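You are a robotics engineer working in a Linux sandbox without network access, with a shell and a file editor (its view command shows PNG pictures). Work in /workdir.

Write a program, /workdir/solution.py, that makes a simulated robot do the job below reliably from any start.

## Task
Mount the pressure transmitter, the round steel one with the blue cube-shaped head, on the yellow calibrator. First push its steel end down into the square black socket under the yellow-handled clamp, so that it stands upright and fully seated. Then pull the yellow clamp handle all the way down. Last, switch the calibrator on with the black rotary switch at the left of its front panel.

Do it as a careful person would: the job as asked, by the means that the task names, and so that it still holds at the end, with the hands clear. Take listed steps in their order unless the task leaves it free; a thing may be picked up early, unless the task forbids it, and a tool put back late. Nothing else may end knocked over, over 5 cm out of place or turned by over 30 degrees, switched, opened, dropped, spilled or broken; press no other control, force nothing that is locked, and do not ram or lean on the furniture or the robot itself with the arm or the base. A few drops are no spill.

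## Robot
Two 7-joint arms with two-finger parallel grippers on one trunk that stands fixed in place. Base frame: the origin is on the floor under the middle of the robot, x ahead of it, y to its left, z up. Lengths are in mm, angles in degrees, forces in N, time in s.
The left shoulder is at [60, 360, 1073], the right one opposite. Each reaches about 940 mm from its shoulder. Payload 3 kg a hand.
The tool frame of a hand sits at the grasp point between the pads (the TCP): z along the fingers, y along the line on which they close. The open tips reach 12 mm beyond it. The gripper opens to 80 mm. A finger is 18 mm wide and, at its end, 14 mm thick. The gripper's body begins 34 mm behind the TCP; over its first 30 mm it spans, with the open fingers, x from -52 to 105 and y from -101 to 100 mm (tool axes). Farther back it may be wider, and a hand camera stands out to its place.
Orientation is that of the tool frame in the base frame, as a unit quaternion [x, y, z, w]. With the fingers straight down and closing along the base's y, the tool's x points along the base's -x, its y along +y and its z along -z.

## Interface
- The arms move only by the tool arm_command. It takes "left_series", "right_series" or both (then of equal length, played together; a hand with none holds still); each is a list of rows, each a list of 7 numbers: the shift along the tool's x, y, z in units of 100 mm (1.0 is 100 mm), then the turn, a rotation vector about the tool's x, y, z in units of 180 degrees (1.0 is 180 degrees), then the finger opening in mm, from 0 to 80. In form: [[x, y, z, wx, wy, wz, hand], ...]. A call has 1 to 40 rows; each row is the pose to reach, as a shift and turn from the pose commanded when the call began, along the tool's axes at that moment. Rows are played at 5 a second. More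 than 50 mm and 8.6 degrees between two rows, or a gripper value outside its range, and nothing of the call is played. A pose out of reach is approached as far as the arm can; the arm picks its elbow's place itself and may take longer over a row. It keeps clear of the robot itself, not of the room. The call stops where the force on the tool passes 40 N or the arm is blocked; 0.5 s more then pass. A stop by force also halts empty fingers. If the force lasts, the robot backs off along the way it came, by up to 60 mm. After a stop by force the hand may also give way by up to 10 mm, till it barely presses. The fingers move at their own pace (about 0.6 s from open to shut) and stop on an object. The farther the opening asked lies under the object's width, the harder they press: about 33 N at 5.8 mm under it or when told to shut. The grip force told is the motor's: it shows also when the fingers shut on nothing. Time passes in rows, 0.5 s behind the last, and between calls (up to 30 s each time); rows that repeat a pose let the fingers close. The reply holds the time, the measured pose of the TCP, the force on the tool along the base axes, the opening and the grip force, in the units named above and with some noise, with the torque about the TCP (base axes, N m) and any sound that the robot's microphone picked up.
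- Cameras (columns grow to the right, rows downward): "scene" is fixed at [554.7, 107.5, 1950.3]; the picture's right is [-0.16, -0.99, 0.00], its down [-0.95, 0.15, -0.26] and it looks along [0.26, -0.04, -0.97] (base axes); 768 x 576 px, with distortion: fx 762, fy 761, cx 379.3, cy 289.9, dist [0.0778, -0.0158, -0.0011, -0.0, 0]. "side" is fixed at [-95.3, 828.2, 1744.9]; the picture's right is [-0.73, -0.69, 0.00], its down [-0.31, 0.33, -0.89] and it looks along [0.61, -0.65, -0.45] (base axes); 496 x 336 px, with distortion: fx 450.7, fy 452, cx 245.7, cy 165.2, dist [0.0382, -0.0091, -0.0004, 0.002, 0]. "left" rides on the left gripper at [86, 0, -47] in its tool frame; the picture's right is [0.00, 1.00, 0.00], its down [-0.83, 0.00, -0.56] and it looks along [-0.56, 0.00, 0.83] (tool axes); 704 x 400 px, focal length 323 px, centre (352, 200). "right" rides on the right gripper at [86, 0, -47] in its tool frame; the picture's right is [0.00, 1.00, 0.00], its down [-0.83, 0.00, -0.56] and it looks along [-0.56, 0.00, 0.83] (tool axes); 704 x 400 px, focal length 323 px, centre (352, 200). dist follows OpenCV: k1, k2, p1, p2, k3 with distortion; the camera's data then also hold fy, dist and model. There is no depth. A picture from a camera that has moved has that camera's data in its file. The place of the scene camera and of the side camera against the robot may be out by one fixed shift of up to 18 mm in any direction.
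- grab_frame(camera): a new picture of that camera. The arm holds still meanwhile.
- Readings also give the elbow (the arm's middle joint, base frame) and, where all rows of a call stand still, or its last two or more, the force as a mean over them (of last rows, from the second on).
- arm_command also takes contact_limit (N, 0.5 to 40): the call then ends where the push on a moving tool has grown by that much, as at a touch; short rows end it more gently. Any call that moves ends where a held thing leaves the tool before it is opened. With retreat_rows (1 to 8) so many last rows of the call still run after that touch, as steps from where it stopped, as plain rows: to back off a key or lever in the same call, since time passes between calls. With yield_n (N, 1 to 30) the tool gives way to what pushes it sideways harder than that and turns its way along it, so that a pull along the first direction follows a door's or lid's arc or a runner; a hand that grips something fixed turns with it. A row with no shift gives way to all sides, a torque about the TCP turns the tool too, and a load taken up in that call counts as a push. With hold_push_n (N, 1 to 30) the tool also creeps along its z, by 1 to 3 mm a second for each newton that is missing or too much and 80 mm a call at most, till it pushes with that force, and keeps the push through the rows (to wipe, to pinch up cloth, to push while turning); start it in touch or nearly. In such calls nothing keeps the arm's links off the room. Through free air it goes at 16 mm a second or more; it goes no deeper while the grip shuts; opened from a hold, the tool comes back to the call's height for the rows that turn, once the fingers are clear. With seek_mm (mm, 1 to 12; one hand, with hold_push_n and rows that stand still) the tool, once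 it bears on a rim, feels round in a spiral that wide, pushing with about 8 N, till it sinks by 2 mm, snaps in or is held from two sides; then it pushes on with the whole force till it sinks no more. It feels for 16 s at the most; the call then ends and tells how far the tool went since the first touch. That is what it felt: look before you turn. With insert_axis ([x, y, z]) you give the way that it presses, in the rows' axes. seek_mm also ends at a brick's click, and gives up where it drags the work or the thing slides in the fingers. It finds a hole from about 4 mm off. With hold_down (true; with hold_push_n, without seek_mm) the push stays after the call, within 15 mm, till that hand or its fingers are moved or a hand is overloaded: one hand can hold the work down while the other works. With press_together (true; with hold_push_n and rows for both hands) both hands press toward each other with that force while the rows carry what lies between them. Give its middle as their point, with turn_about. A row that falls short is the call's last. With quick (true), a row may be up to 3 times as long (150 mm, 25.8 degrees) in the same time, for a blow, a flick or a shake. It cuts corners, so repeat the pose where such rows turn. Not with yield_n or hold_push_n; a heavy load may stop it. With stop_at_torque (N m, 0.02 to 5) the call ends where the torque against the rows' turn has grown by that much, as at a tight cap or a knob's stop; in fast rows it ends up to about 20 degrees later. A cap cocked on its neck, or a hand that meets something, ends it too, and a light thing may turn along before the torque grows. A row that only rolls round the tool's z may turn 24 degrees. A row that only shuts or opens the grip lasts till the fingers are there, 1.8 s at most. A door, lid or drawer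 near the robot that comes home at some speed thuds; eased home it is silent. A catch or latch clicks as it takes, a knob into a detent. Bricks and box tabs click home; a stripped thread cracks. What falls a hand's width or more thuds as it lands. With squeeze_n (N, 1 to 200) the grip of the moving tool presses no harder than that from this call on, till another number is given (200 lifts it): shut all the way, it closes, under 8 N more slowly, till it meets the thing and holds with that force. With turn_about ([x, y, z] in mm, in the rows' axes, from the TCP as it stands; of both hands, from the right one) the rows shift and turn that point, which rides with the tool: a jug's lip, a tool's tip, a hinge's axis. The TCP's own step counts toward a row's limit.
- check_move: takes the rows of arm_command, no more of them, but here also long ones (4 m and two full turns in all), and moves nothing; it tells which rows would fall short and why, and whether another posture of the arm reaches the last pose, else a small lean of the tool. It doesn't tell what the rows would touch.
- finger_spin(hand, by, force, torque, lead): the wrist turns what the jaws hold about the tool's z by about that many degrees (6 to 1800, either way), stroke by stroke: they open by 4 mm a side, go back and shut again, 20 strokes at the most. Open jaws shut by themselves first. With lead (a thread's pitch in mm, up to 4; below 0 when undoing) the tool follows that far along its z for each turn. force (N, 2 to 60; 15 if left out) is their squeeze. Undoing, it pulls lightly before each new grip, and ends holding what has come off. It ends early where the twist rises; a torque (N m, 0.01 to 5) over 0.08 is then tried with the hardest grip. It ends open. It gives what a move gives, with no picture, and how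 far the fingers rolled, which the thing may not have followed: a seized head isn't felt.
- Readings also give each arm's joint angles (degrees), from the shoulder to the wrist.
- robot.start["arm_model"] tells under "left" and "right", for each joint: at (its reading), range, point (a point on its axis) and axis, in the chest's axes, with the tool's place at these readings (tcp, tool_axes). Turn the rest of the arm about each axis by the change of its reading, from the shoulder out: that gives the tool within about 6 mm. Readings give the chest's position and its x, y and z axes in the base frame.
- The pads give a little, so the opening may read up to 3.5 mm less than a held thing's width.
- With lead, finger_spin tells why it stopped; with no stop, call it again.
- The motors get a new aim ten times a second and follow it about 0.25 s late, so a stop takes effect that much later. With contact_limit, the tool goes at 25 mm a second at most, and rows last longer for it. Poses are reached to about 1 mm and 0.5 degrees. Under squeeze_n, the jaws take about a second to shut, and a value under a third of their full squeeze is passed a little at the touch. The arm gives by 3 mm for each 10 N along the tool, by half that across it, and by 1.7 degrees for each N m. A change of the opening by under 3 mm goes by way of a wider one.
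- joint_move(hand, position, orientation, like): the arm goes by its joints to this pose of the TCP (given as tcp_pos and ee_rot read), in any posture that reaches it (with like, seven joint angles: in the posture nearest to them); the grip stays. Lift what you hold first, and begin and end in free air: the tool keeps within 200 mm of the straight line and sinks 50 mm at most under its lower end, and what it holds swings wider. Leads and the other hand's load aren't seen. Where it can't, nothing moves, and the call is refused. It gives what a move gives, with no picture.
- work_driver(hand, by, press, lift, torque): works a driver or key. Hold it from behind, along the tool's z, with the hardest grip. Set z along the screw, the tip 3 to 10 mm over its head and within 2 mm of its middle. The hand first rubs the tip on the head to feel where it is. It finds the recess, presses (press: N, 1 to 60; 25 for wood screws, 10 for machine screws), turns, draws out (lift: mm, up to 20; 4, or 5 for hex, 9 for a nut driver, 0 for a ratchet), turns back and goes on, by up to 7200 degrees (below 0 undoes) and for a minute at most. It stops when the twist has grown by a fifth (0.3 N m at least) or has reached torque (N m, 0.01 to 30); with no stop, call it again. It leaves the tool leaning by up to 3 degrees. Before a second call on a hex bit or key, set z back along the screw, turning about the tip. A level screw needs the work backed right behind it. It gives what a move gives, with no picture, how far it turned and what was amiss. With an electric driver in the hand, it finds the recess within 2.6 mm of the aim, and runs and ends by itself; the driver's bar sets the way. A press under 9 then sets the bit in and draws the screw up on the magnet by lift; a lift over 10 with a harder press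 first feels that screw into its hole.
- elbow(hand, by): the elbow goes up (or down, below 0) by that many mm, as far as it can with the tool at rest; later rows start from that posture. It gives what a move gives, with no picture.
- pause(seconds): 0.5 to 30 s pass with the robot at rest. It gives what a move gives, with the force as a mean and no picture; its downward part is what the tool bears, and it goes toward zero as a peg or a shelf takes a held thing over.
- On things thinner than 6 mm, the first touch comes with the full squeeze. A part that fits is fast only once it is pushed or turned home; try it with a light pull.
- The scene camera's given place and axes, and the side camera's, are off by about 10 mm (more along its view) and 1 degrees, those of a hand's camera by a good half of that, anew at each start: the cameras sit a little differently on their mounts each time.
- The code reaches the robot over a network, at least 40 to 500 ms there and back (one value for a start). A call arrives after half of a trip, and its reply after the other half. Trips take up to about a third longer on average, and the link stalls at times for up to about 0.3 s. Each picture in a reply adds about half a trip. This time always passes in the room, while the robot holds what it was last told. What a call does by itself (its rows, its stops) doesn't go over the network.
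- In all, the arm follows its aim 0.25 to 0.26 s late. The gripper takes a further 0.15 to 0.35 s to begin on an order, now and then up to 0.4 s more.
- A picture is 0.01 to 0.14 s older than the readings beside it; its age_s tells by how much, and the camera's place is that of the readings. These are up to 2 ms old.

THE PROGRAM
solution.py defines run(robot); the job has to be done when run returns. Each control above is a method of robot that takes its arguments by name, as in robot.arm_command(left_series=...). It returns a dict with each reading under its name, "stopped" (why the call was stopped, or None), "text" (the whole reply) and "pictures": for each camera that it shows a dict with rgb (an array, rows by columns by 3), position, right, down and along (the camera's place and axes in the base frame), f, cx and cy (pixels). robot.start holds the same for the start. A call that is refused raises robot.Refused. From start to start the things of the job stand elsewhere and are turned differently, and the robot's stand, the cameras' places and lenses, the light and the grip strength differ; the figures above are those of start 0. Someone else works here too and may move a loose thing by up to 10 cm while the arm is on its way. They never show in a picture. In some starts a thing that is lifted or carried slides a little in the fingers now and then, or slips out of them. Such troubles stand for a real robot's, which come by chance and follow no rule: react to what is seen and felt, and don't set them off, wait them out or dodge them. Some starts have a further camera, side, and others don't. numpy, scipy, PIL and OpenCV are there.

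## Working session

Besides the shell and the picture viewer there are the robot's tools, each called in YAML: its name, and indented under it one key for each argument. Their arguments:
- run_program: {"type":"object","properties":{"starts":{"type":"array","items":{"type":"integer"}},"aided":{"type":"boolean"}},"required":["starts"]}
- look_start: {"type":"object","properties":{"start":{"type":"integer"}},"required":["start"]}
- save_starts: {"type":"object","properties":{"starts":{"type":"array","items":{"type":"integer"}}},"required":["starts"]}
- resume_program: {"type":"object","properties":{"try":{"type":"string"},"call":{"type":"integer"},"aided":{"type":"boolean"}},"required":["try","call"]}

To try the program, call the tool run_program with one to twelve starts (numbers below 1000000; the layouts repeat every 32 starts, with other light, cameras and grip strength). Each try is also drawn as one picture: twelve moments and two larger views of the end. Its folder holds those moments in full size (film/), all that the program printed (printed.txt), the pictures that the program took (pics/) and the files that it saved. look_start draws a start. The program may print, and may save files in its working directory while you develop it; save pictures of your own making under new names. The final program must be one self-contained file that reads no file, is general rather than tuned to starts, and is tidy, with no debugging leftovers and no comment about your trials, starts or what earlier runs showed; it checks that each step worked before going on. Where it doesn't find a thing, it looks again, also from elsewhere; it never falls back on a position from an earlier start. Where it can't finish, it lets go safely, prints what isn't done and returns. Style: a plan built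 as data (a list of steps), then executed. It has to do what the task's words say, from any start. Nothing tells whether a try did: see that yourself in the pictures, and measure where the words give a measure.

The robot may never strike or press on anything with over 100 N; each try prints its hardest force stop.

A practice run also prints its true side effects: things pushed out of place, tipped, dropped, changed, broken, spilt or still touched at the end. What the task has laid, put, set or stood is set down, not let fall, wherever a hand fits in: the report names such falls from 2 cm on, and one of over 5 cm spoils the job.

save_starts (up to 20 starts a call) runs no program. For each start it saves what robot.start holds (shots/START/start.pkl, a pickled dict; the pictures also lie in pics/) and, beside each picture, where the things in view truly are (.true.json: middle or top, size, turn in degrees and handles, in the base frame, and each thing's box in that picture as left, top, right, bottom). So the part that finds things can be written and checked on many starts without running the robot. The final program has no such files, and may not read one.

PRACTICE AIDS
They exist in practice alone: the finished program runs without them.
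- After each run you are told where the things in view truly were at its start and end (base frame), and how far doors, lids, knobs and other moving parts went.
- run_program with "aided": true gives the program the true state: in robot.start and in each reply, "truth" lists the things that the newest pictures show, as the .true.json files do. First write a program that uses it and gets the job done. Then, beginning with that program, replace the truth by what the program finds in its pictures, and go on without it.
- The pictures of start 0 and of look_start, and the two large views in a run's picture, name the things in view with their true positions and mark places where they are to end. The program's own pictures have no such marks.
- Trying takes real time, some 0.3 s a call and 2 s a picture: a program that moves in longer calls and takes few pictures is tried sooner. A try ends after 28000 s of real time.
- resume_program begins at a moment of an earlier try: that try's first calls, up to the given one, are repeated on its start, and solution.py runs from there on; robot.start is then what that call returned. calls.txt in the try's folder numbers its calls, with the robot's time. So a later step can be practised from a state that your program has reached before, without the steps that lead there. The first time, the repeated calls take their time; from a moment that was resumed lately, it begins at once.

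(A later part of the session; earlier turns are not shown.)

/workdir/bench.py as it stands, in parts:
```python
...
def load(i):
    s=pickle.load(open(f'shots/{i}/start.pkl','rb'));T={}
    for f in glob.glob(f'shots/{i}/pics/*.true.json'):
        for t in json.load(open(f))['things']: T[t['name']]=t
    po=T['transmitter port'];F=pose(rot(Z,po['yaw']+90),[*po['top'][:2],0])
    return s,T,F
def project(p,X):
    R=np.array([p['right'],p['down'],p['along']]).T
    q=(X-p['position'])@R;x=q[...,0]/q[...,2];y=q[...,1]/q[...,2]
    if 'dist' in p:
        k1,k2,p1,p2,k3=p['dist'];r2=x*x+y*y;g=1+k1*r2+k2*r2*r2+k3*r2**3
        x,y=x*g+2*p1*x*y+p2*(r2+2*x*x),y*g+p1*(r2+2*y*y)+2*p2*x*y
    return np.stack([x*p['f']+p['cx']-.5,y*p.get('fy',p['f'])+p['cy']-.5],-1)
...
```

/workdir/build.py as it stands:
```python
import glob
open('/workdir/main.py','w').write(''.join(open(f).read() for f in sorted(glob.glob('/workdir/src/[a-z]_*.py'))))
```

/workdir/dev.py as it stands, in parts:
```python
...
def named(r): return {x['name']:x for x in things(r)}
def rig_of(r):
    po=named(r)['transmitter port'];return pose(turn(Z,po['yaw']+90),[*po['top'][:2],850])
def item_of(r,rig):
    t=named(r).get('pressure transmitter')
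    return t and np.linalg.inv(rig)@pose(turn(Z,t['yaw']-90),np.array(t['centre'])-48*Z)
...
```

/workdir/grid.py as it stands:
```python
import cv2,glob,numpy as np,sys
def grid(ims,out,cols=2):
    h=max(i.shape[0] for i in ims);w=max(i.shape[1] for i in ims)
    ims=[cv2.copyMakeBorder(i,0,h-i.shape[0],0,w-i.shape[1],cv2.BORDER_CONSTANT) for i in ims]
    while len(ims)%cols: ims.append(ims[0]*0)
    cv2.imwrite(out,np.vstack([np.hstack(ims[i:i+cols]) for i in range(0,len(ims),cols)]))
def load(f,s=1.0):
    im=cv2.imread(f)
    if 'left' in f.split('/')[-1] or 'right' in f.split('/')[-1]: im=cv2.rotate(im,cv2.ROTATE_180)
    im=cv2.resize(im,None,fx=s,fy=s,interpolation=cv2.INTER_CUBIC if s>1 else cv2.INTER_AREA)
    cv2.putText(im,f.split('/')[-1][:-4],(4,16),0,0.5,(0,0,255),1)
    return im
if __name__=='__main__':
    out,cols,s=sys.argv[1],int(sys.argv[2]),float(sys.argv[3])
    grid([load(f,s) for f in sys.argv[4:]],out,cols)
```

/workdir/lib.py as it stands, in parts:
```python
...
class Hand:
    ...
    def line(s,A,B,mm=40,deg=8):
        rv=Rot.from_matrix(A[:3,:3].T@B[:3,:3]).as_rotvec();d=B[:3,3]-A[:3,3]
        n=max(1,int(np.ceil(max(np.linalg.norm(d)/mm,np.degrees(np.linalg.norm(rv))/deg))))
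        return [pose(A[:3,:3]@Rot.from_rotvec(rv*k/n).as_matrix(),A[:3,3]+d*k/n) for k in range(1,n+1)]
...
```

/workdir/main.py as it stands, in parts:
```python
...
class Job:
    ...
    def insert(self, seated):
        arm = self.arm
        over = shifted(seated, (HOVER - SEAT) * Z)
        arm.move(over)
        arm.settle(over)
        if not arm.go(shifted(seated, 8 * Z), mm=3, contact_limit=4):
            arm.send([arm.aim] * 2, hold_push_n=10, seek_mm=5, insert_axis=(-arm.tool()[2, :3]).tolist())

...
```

View /workdir/runs/013_start2/film.png

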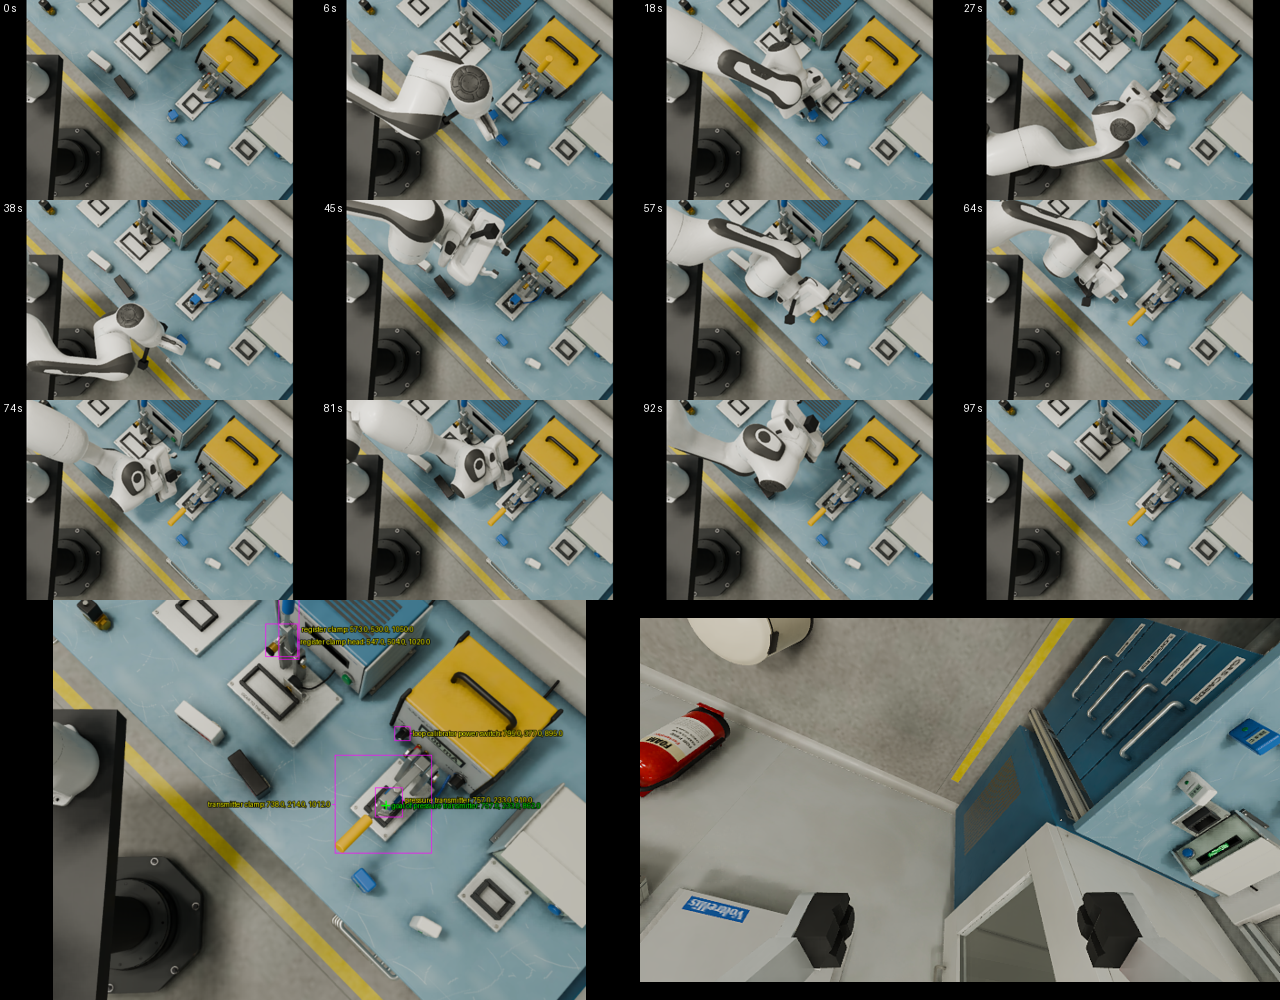

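```bash
cd /workdir; ls runs/013_start4/pics | tr '\n' ' '; python3 grid.py work/a.png 2 1.0 $(ls runs/013_start4/pics/*left.png | tail -n +2 | head -10); cat > work/rigs.py <<'E'
import sys;sys.path.insert(0,'/workdir')
from bench import *
for i in range(32):
    s,T,F=load(i);c=np.linalg.inv(F)@np.r_[T['pressure transmitter']['centre'],1]
    p=s['pictures']['scene']
    print(i,F[:2,3],T['transmitter port']['yaw']+90,'item',c[:2].round(),'cams',list(s['pictures']),np.round(p['position']),p['rgb'].shape[:2],round(p['f']))
E
python3 work/rigs.py
```

```text
000_left.json 000_left.png 000_right.json 000_right.png 000_scene.json 000_scene.png 000_side.json 000_side.png 006_left.json 006_left.png 009_left.json 009_left.png 014_left.json 014_left.png 019_left.json 019_left.png 022_left.json 022_left.png 036_left.json 036_left.png 043_left.json 043_left.png 053_left.json 053_left.png 063_left.json 063_left.png 066_left.json 066_left.png 075_left.json 075_left.png 0 [898.  92.] 45.0 item [-54.  69.] cams ['scene', 'right', 'left', 'side'] [ 555.  108. 1950.] (576, 768) 762
1 [898.  92.] 45.0 item [-172.  110.] cams ['scene', 'right', 'left', 'side'] [ 802.  127. 1924.] (576, 768) 490
2 [757. 233.] 45.0 item [-98.  19.] cams ['scene', 'right', 'left', 'side'] [ 615.   37. 1913.] (576, 768) 762
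3 [792. 198.] 45.0 item [-202.   76.] cams ['scene', 'right', 'left', 'side'] [ 390.  324. 1933.] (576, 768) 762
4 [757. 233.] 45.0 item [-204.  204.] cams ['scene', 'right', 'left', 'side'] [ 584.  -14. 1896.] (576, 768) 762
5 [800. -70.] 0.0 item [-34.  78.] cams ['scene', 'right', 'left', 'side'] [ 738.  198. 1893.] (576, 768) 758
6 [898.  92.] 45.0 item [-100.  -53.] cams ['scene', 'right', 'left', 'side'] [ 516.  -34. 1922.] (576, 768) 762
7 [792. 198.] 45.0 item [ -4. -69.] cams ['scene', 'right', 'left', 'side'] [ 569.  341. 1906.] (576, 768) 762
8 [ 700. -170.] 0.0 item [-48.  86.] cams ['scene', 'right', 'left', 'side'] [ 465.  -18. 1940.] (576, 768) 762
9 [792. 269.] 45.0 item [-199.    8.] cams ['scene', 'right', 'left', 'side'] [ 479.  139. 1956.] (576, 768) 735
10 [757. 233.] 45.0 item [-105.  102.] cams ['scene', 'right', 'left', 'side'] [ 376.  241. 1890.] (576, 768) 762
11 [ 700. -170.] 0.0 item [-42. -80.] cams ['scene', 'right', 'left', 'side'] [ 559.  -82. 1931.] (576, 768) 762
12 [ 700. -370.] 0.0 item [ 43. 115.] cams ['scene', 'right', 'left', 'side'] [ 678.  -82. 1964.] (576, 768) 650
13 [ 700. -170.] 0.0 item [  73. -154.] cams ['scene', 'right', 'left', 'side'] [ 438. -297. 1929.] (576, 768) 762
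14 [757. 233.] 45.0 item [ 41. 177.] cams ['scene', 'right', 'left', 'side'] [ 467.  -95. 1863.] (576, 768) 762
15 [757. 233.] 45.0 item [-100.   60.] cams ['scene', 'right', 'left', 'side'] [ 355.  280. 1957.] (576, 768) 762
16 [898.  92.] 45.0 item [-87. -76.] cams ['scene', 'right', 'left', 'side'] [ 694.   45. 1923.] (576, 768) 731
17 [898.  92.] 45.0 item [-71.  11.] cams ['scene', 'right', 'left', 'side'] [ 682.   42. 1937.] (576, 768) 762
18 [757. 233.] 45.0 item [-200.   -2.] cams ['scene', 'right', 'left', 'side'] [ 540.  350. 1911.] (576, 768) 762
19 [686. 304.] 45.0 item [  8. -70.] cams ['scene', 'right', 'left', 'side'] [ 353.  217. 1883.] (576, 768) 762
20 [ 700. -420.] 0.0 item [ 11. 152.] cams ['scene', 'right', 'left', 'side'] [ 630. -220. 1995.] (576, 768) 623
21 [792. 198.] 45.0 item [-135.   95.] cams ['scene', 'right', 'left', 'side'] [ 262.  221. 1883.] (576, 768) 739
22 [721. 269.] 45.0 item [-69. 332.] cams ['scene', 'right', 'left', 'side'] [ 547.  134. 1884.] (576, 768) 762
23 [757. 233.] 45.0 item [-190.  141.] cams ['scene', 'right', 'left', 'side'] [ 472.   60. 1885.] (576, 768) 762
24 [ 700. -370.] 0.0 item [-44.  91.] cams ['scene', 'right', 'left', 'side'] [ 601.   -6. 1848.] (576, 768) 762
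25 [800. -70.] 0.0 item [-81.  95.] cams ['scene', 'right', 'left', 'side'] [ 899.  199. 1849.] (576, 768) 588
26 [757. 233.] 45.0 item [-43. 185.] cams ['scene', 'right', 'left', 'side'] [ 468.  -63. 1907.] (576, 768) 762
27 [ 750. -220.] 0.0 item [  23. -172.] cams ['scene', 'right', 'left', 'side'] [ 655.   42. 1987.] (576, 768) 762
28 [370. 700.] 90.0 item [-129.  -29.] cams ['scene', 'right', 'left', 'side'] [  18.  612. 1963.] (576, 768) 614
29 [ 750. -120.] 0.0 item [ -70. -118.] cams ['scene', 'right', 'left', 'side'] [ 407.   82. 1926.] (576, 768) 762
30 [757. 233.] 45.0 item [-196. -132.] cams ['scene', 'right', 'left', 'side'] [ 616.  386. 1875.] (576, 768) 762
31 [ 700. -170.] 0.0 item [ -70. -198.] cams ['scene', 'right', 'left', 'side'] [ 576.  -50. 1912.] (576, 768) 762
```

View /workdir/work/a.png

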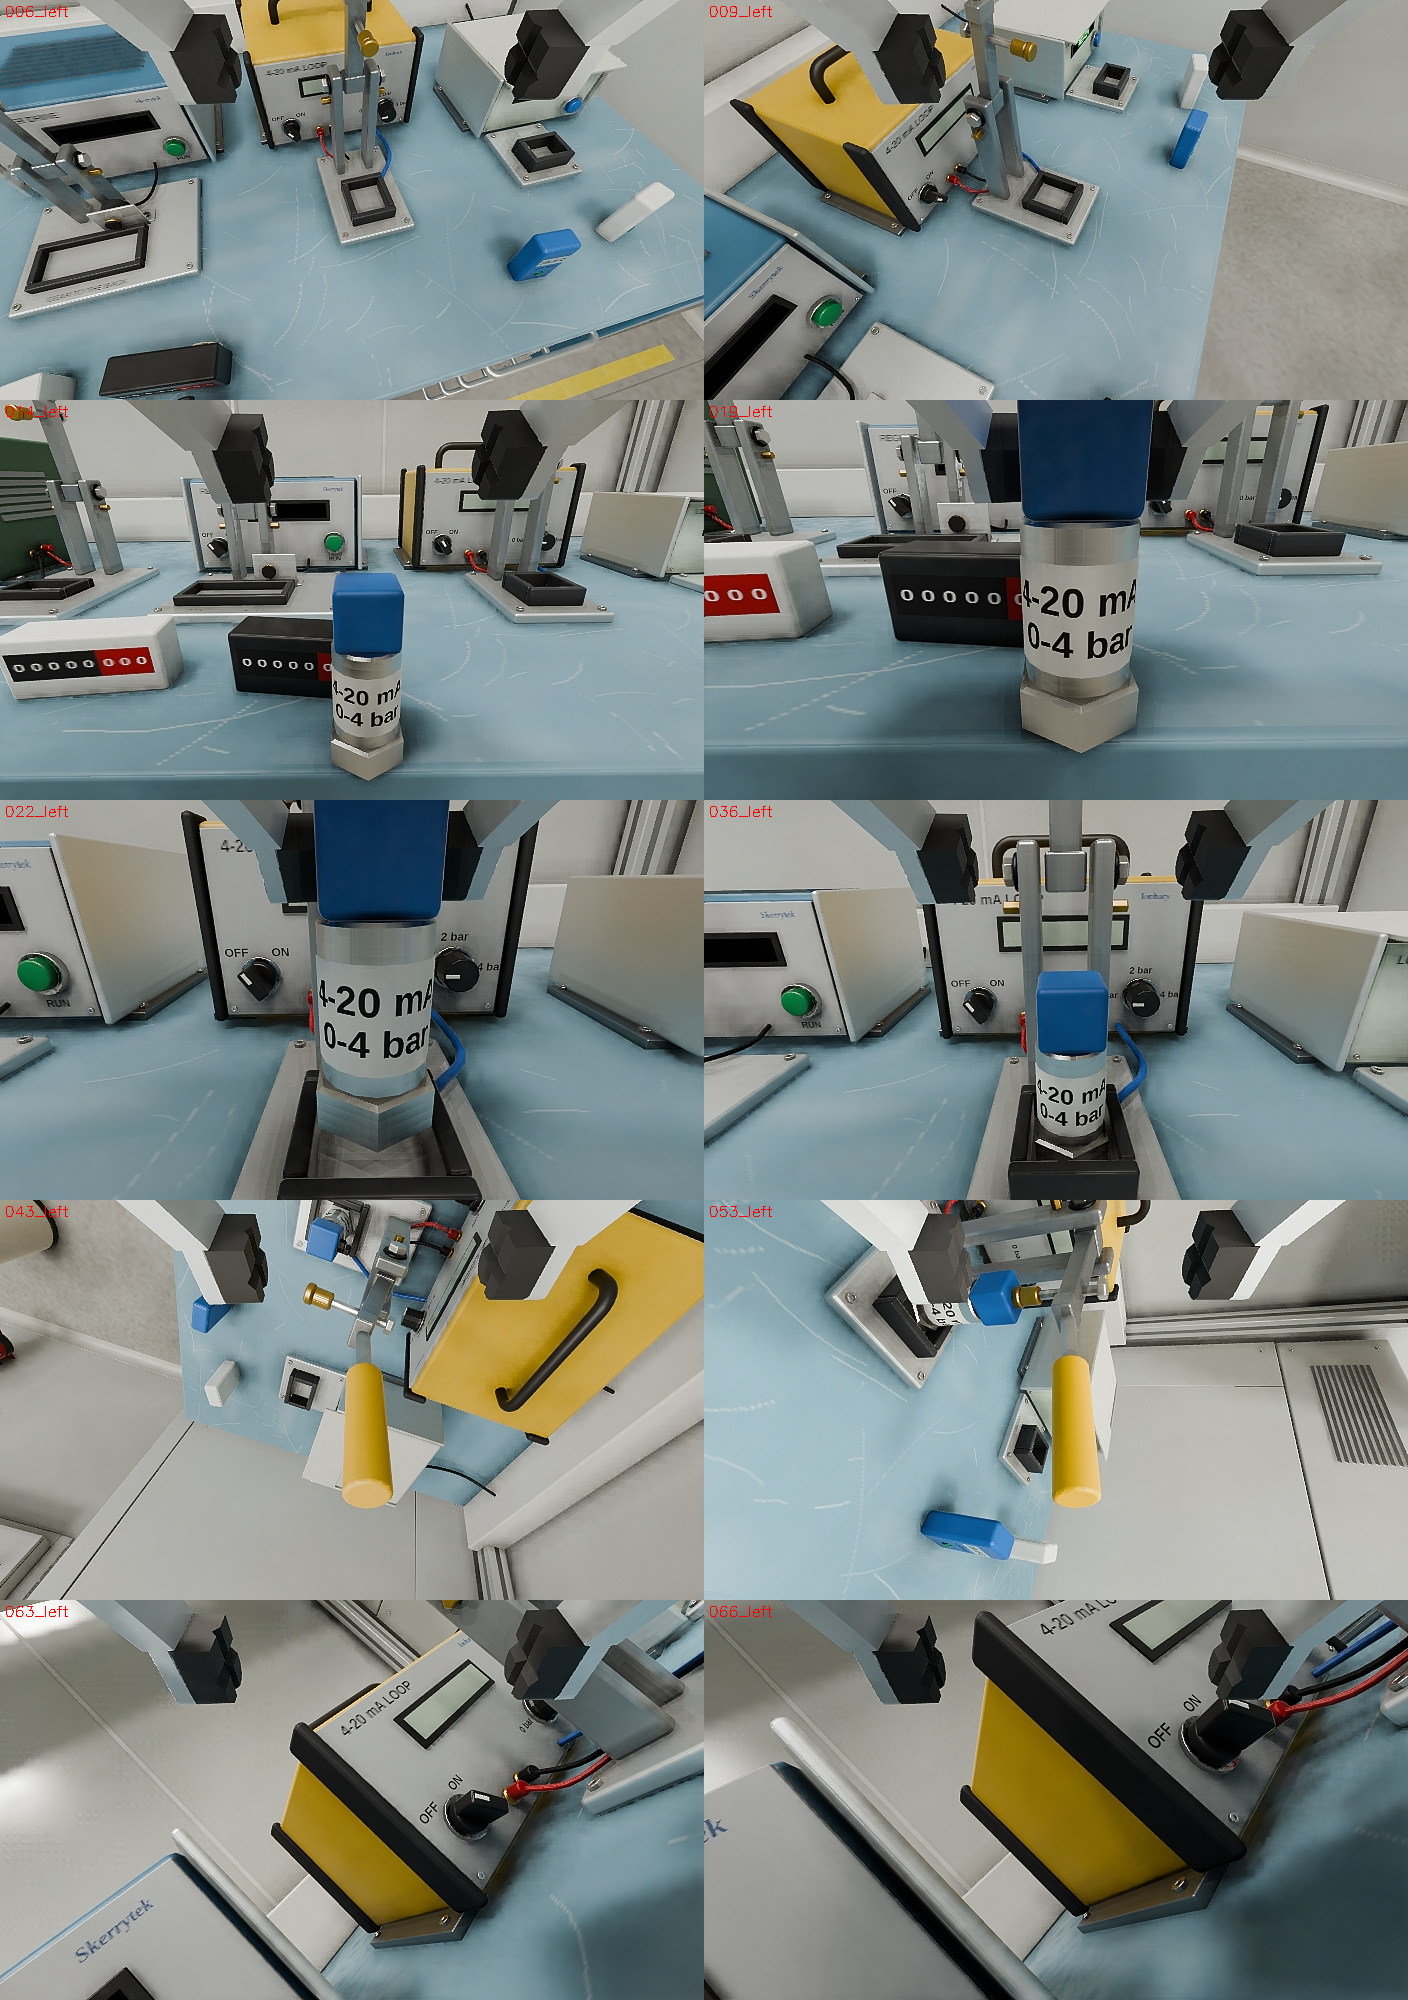

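```bash
cd /workdir; python3 grid.py work/a.png 4 0.55 $(for i in 1 4 5 12 13 16 19 20 21 22 25 27 28 30 31 18; do echo shots/$i/pics/*scene.png; done); python3 grid.py work/b.png 4 0.8 $(for i in 1 4 5 12 13 16 19 20 ; do echo shots/$i/pics/*side.png; done)
```

```text
(no output)
```

View /workdir/work/a.png

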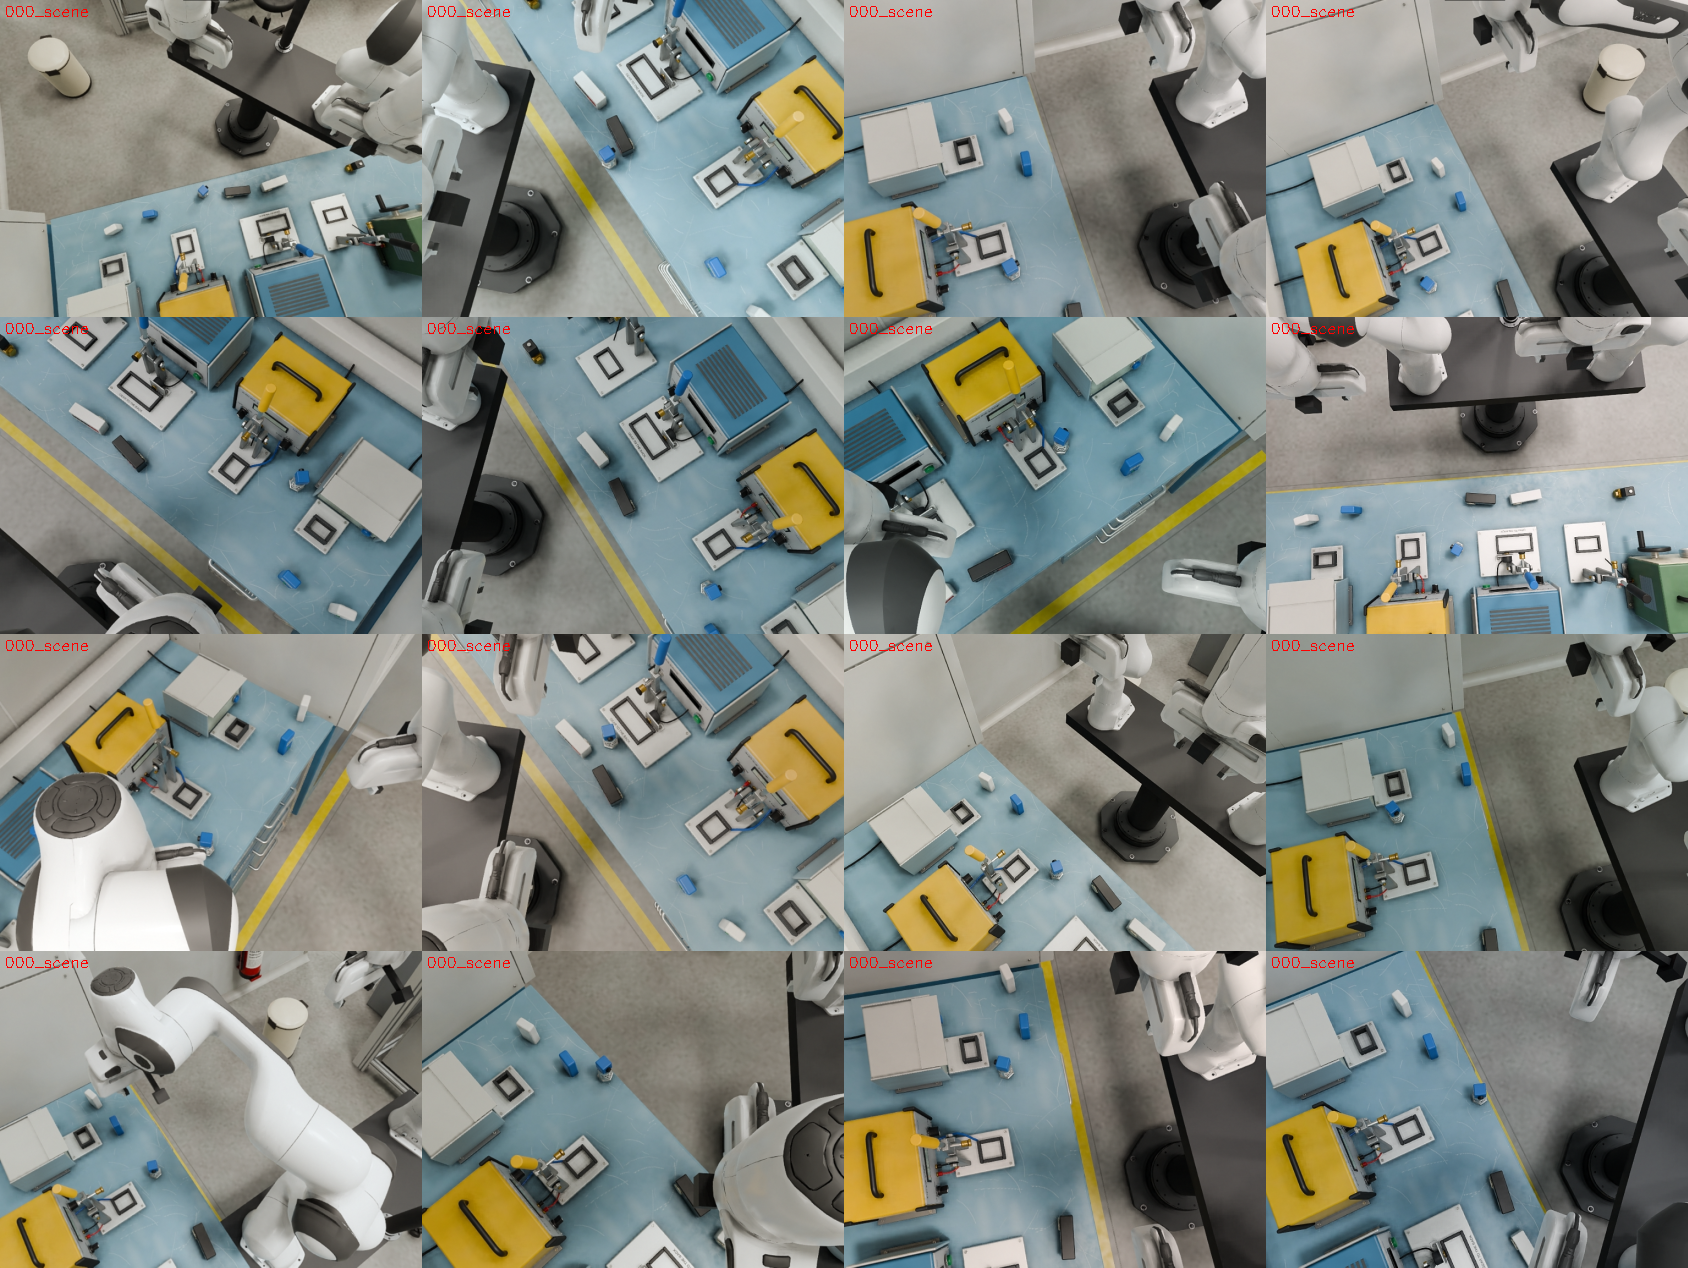

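```bash
cd /workdir; cat > work/z.py <<'E'
import sys;sys.path.insert(0,'/workdir')
import cv2,pickle,numpy as np
from grid import grid
L=pickle.load(open('runs/013_start4/log.pkl','rb'))
for k,(tag,side,prev,r) in enumerate(L): print(k,tag,side,r.get(side+'_gripper_width'),list(r.keys())[:6] if k==0 else '')
def crop(k,x0,x1,y0,y1,s,g=0.7):
    im=L[k][3]['pictures'][L[k][1]]['rgb'][...,::-1][y0:y1,x0:x1]
    im=(255*(im/255)**g).astype(np.uint8)
    im=cv2.resize(im,None,fx=s,fy=s,interpolation=cv2.INTER_CUBIC)
    for x in range(x0//10*10+10,x1,10): cv2.line(im,(int((x-x0+.5)*s),0),(int((x-x0+.5)*s),8),(0,0,255),1); x%20 or cv2.putText(im,str(x),(int((x-x0)*s)-10,20),0,.4,(0,0,255),1)
    for y in range(y0//10*10+10,y1,10): cv2.line(im,(0,int((y-y0+.5)*s)),(8,int((y-y0+.5)*s)),(0,0,255),1); cv2.putText(im,str(y),(10,int((y-y0+.5)*s)+4),0,.4,(0,0,255),1)
    return im
grid([crop(6,100,240,280,400,5),crop(6,420,560,280,400,5),crop(5,130,270,280,400,5),crop(5,400,540,280,400,5)],'work/a.png',2)
E
python3 work/z.py
```

```text
0 look_at left None ['stopped', 'text', 'taken', 'truth', 'pictures']
1 look_at left None 
2 pick_up left None 
3 pick_up left None 
4 put_down left None 
5 put_down left None 
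6 pull_clamp left None 
7 pull_clamp left None 
8 switch_on left None 
9 switch_on left None 
10 switch_on left None 
```

View /workdir/work/a.png

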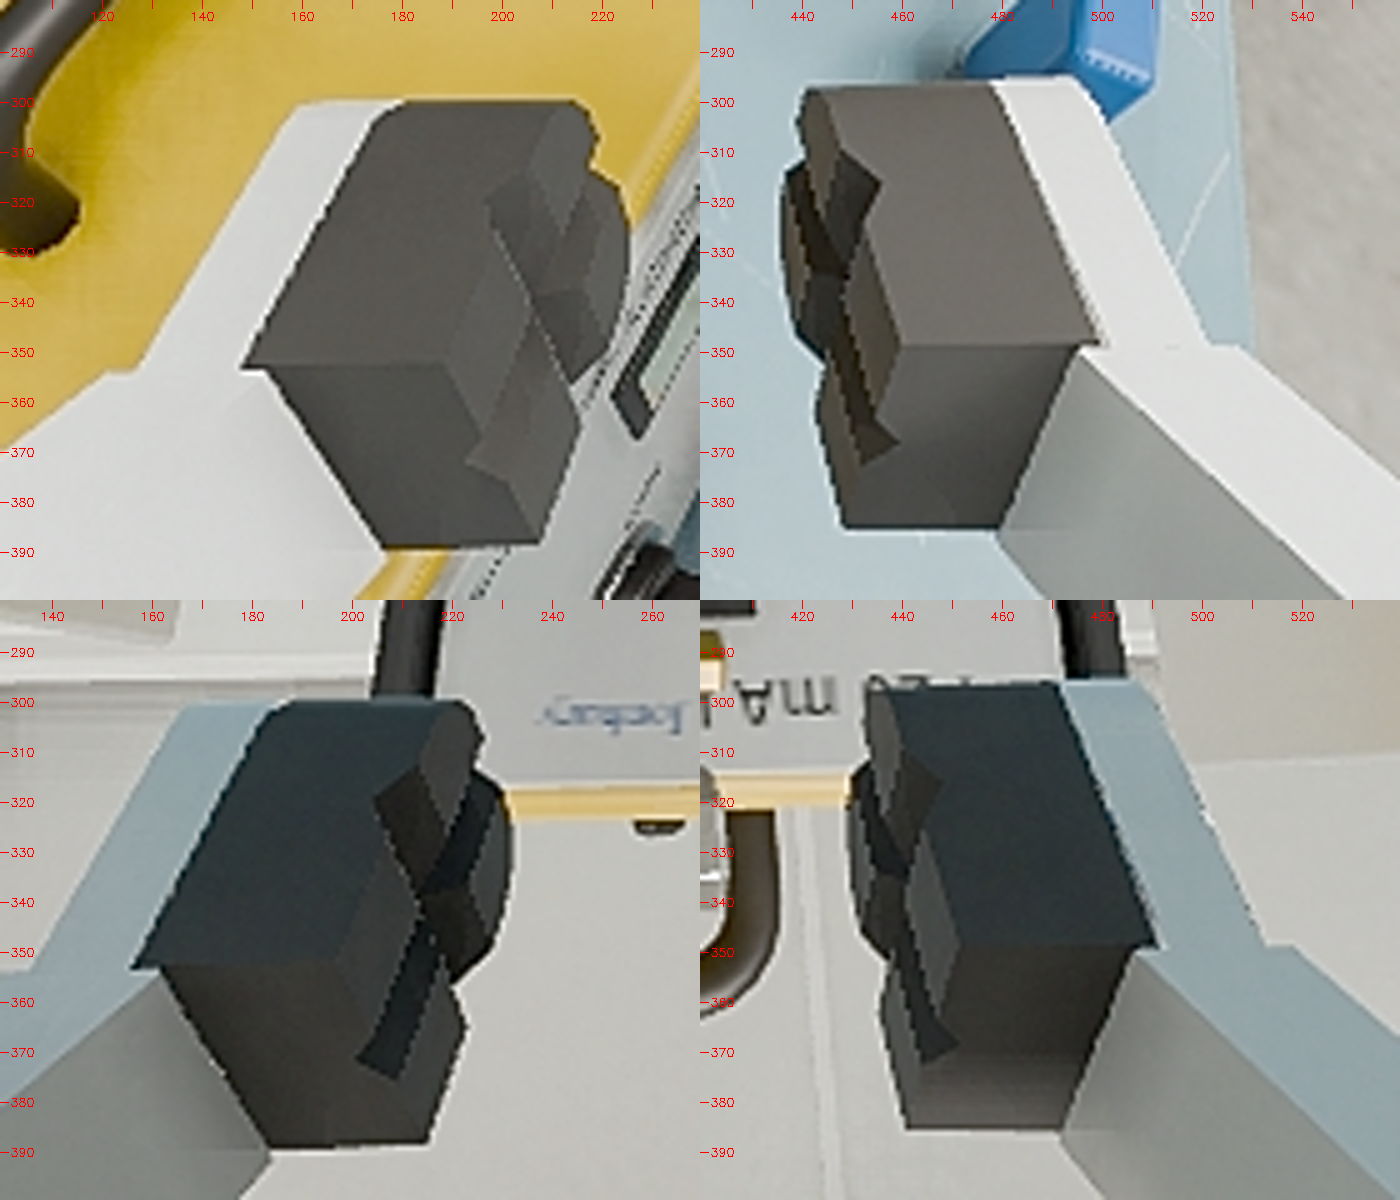

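```bash
cd /workdir; cat > work/col.py <<'E'
import sys;sys.path.insert(0,'/workdir')
from bench import *
import dev
np.set_printoptions(suppress=True,precision=2,linewidth=200)
S={}
def take(n,p,F,pts):
    X=np.array(pts,float)@F[:3,:3].T+F[:3,3]
    if ((X-p['position'])@p['along']).min()<20: return
    m=project(p,X).round().astype(int);h,w=p['rgb'].shape[:2]
    ok=(m>=0).all(1)&(m[:,0]<w)&(m[:,1]<h)
    if ok.all():
        c=np.median(p['rgb'][m[:,1],m[:,0]].astype(float),0);S.setdefault(n,[]).append([*c,np.percentile(p['rgb'].mean(2),70)])
for d in sorted(glob.glob('runs/01[0-9]_start*/log.pkl')):
    L=pickle.load(open(d,'rb'));F=None
    for tag,side,prev,r in L:
        if 'transmitter port' in dev.named(r): F=dev.rig_of(r);break
    for tag,side,prev,r in L:
        p=r['pictures'][side]
        if tag=='look_at':
            take('bench',p,F,[[-90,0,0],[-60,80,0],[-60,-80,0],[0,100,0],[0,-100,0],[-100,100,0],[-100,-100,0]])
            take('plate',p,F,[[-42,0,12],[0,40,12],[0,-40,12],[-42,20,12],[-42,-20,12]])
            take('black',p,F,[[-28,0,28],[0,24,28],[0,-24,28],[-28,10,28],[-28,-10,28]])
            take('yellow',p,F,[[170,80,150],[170,-80,150],[170,60,150],[170,-60,150],[160,70,150]])
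        t=dev.item_of(r,F)
        if t is not None and tag in('look_at','pick_up','put_down'): take('head',p,F@t,[[0,0,81],[0,0,86],[-5,0,81],[-5,5,81],[-5,-5,81]])
for i in range(32):
    s,T,F=load(i);p=s['pictures']['scene'];F[2,3]=850
    take('sbench',p,F,[[-90,0,0],[-60,80,0],[-60,-80,0],[0,100,0],[0,-100,0],[-100,100,0],[-100,-100,0]])
    take('syellow',p,F,[[190,60,150],[190,-60,150],[190,0,150],[200,-70,150],[200,70,150]])
for n,v in S.items():
    v=np.array(v);R,G,B,L=v.T;q=lambda a:np.percentile(a,[0,5,50,95,100])
    print(n,len(v),np.median(v,0));print('   lum/ref',q((R+G+B)/3/L),'ref',q(L),'\n   (B-G)/(B+G)',q((B-G)/(B+G)),'(B-R)/(B+R)',q((B-R)/(B+R)),'(G-R)/(G+R)',q((G-R)/(G+R)))
E
python3 work/col.py
```

```text
bench 28 [130.5  159.   168.5  160.33]
   lum/ref [0.85 0.86 0.96 1.02 1.03] ref [129.33 136.07 160.33 208.78 238.67] 
   (B-G)/(B+G) [0.01 0.01 0.02 0.06 0.07] (B-R)/(B+R) [0.07 0.08 0.12 0.18 0.2 ] (G-R)/(G+R) [0.06 0.07 0.09 0.13 0.14]
plate 28 [155.5  153.5  148.5  160.33]
   lum/ref [0.5  0.76 0.95 1.14 1.25] ref [129.33 136.07 160.33 208.78 238.67] 
   (B-G)/(B+G) [-0.05 -0.04 -0.02  0.01  0.02] (B-R)/(B+R) [-0.07 -0.06 -0.02  0.03  0.05] (G-R)/(G+R) [-0.04 -0.03 -0.    0.02  0.04]
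black 28 [ 52.5   52.5   50.   160.33]
   lum/ref [0.17 0.2  0.33 0.8  0.87] ref [129.33 136.07 160.33 208.78 238.67] 
   (B-G)/(B+G) [-0.06 -0.05 -0.03  0.04  0.05] (B-R)/(B+R) [-0.1  -0.08 -0.03  0.08  0.1 ] (G-R)/(G+R) [-0.04 -0.04  0.    0.04  0.05]
yellow 28 [203.   168.    82.   160.33]
   lum/ref [0.54 0.59 0.94 1.03 1.06] ref [129.33 136.07 160.33 208.78 238.67] 
   (B-G)/(B+G) [-0.58 -0.57 -0.35 -0.21 -0.17] (B-R)/(B+R) [-0.65 -0.64 -0.43 -0.31 -0.17] (G-R)/(G+R) [-0.17 -0.13 -0.1  -0.01  0.  ]
head 76 [ 11.5   56.    97.   154.83]
   lum/ref [0.05 0.09 0.34 0.79 0.8 ] ref [104.   129.25 154.83 233.92 250.  ] 
   (B-G)/(B+G) [-0.05 -0.    0.25  0.33  0.45] (B-R)/(B+R) [-0.05  0.05  0.8   0.96  1.  ] (G-R)/(G+R) [0.   0.03 0.68 0.93 1.  ]
sbench 32 [130.5  154.5  164.   153.83]
   lum/ref [0.91 0.92 0.98 1.05 1.06] ref [110.33 130.95 153.83 177.4  181.  ] 
   (B-G)/(B+G) [0.01 0.01 0.03 0.06 0.06] (B-R)/(B+R) [0.08 0.08 0.12 0.19 0.21] (G-R)/(G+R) [0.06 0.06 0.09 0.14 0.17]
syellow 31 [195.   155.    52.   152.33]
   lum/ref [0.78 0.8  0.88 0.95 0.98] ref [110.33 130.83 152.33 177.67 181.  ] 
   (B-G)/(B+G) [-0.85 -0.78 -0.5  -0.33 -0.31] (B-R)/(B+R) [-0.88 -0.81 -0.58 -0.41 -0.4 ] (G-R)/(G+R) [-0.13 -0.12 -0.11 -0.08 -0.07]
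```

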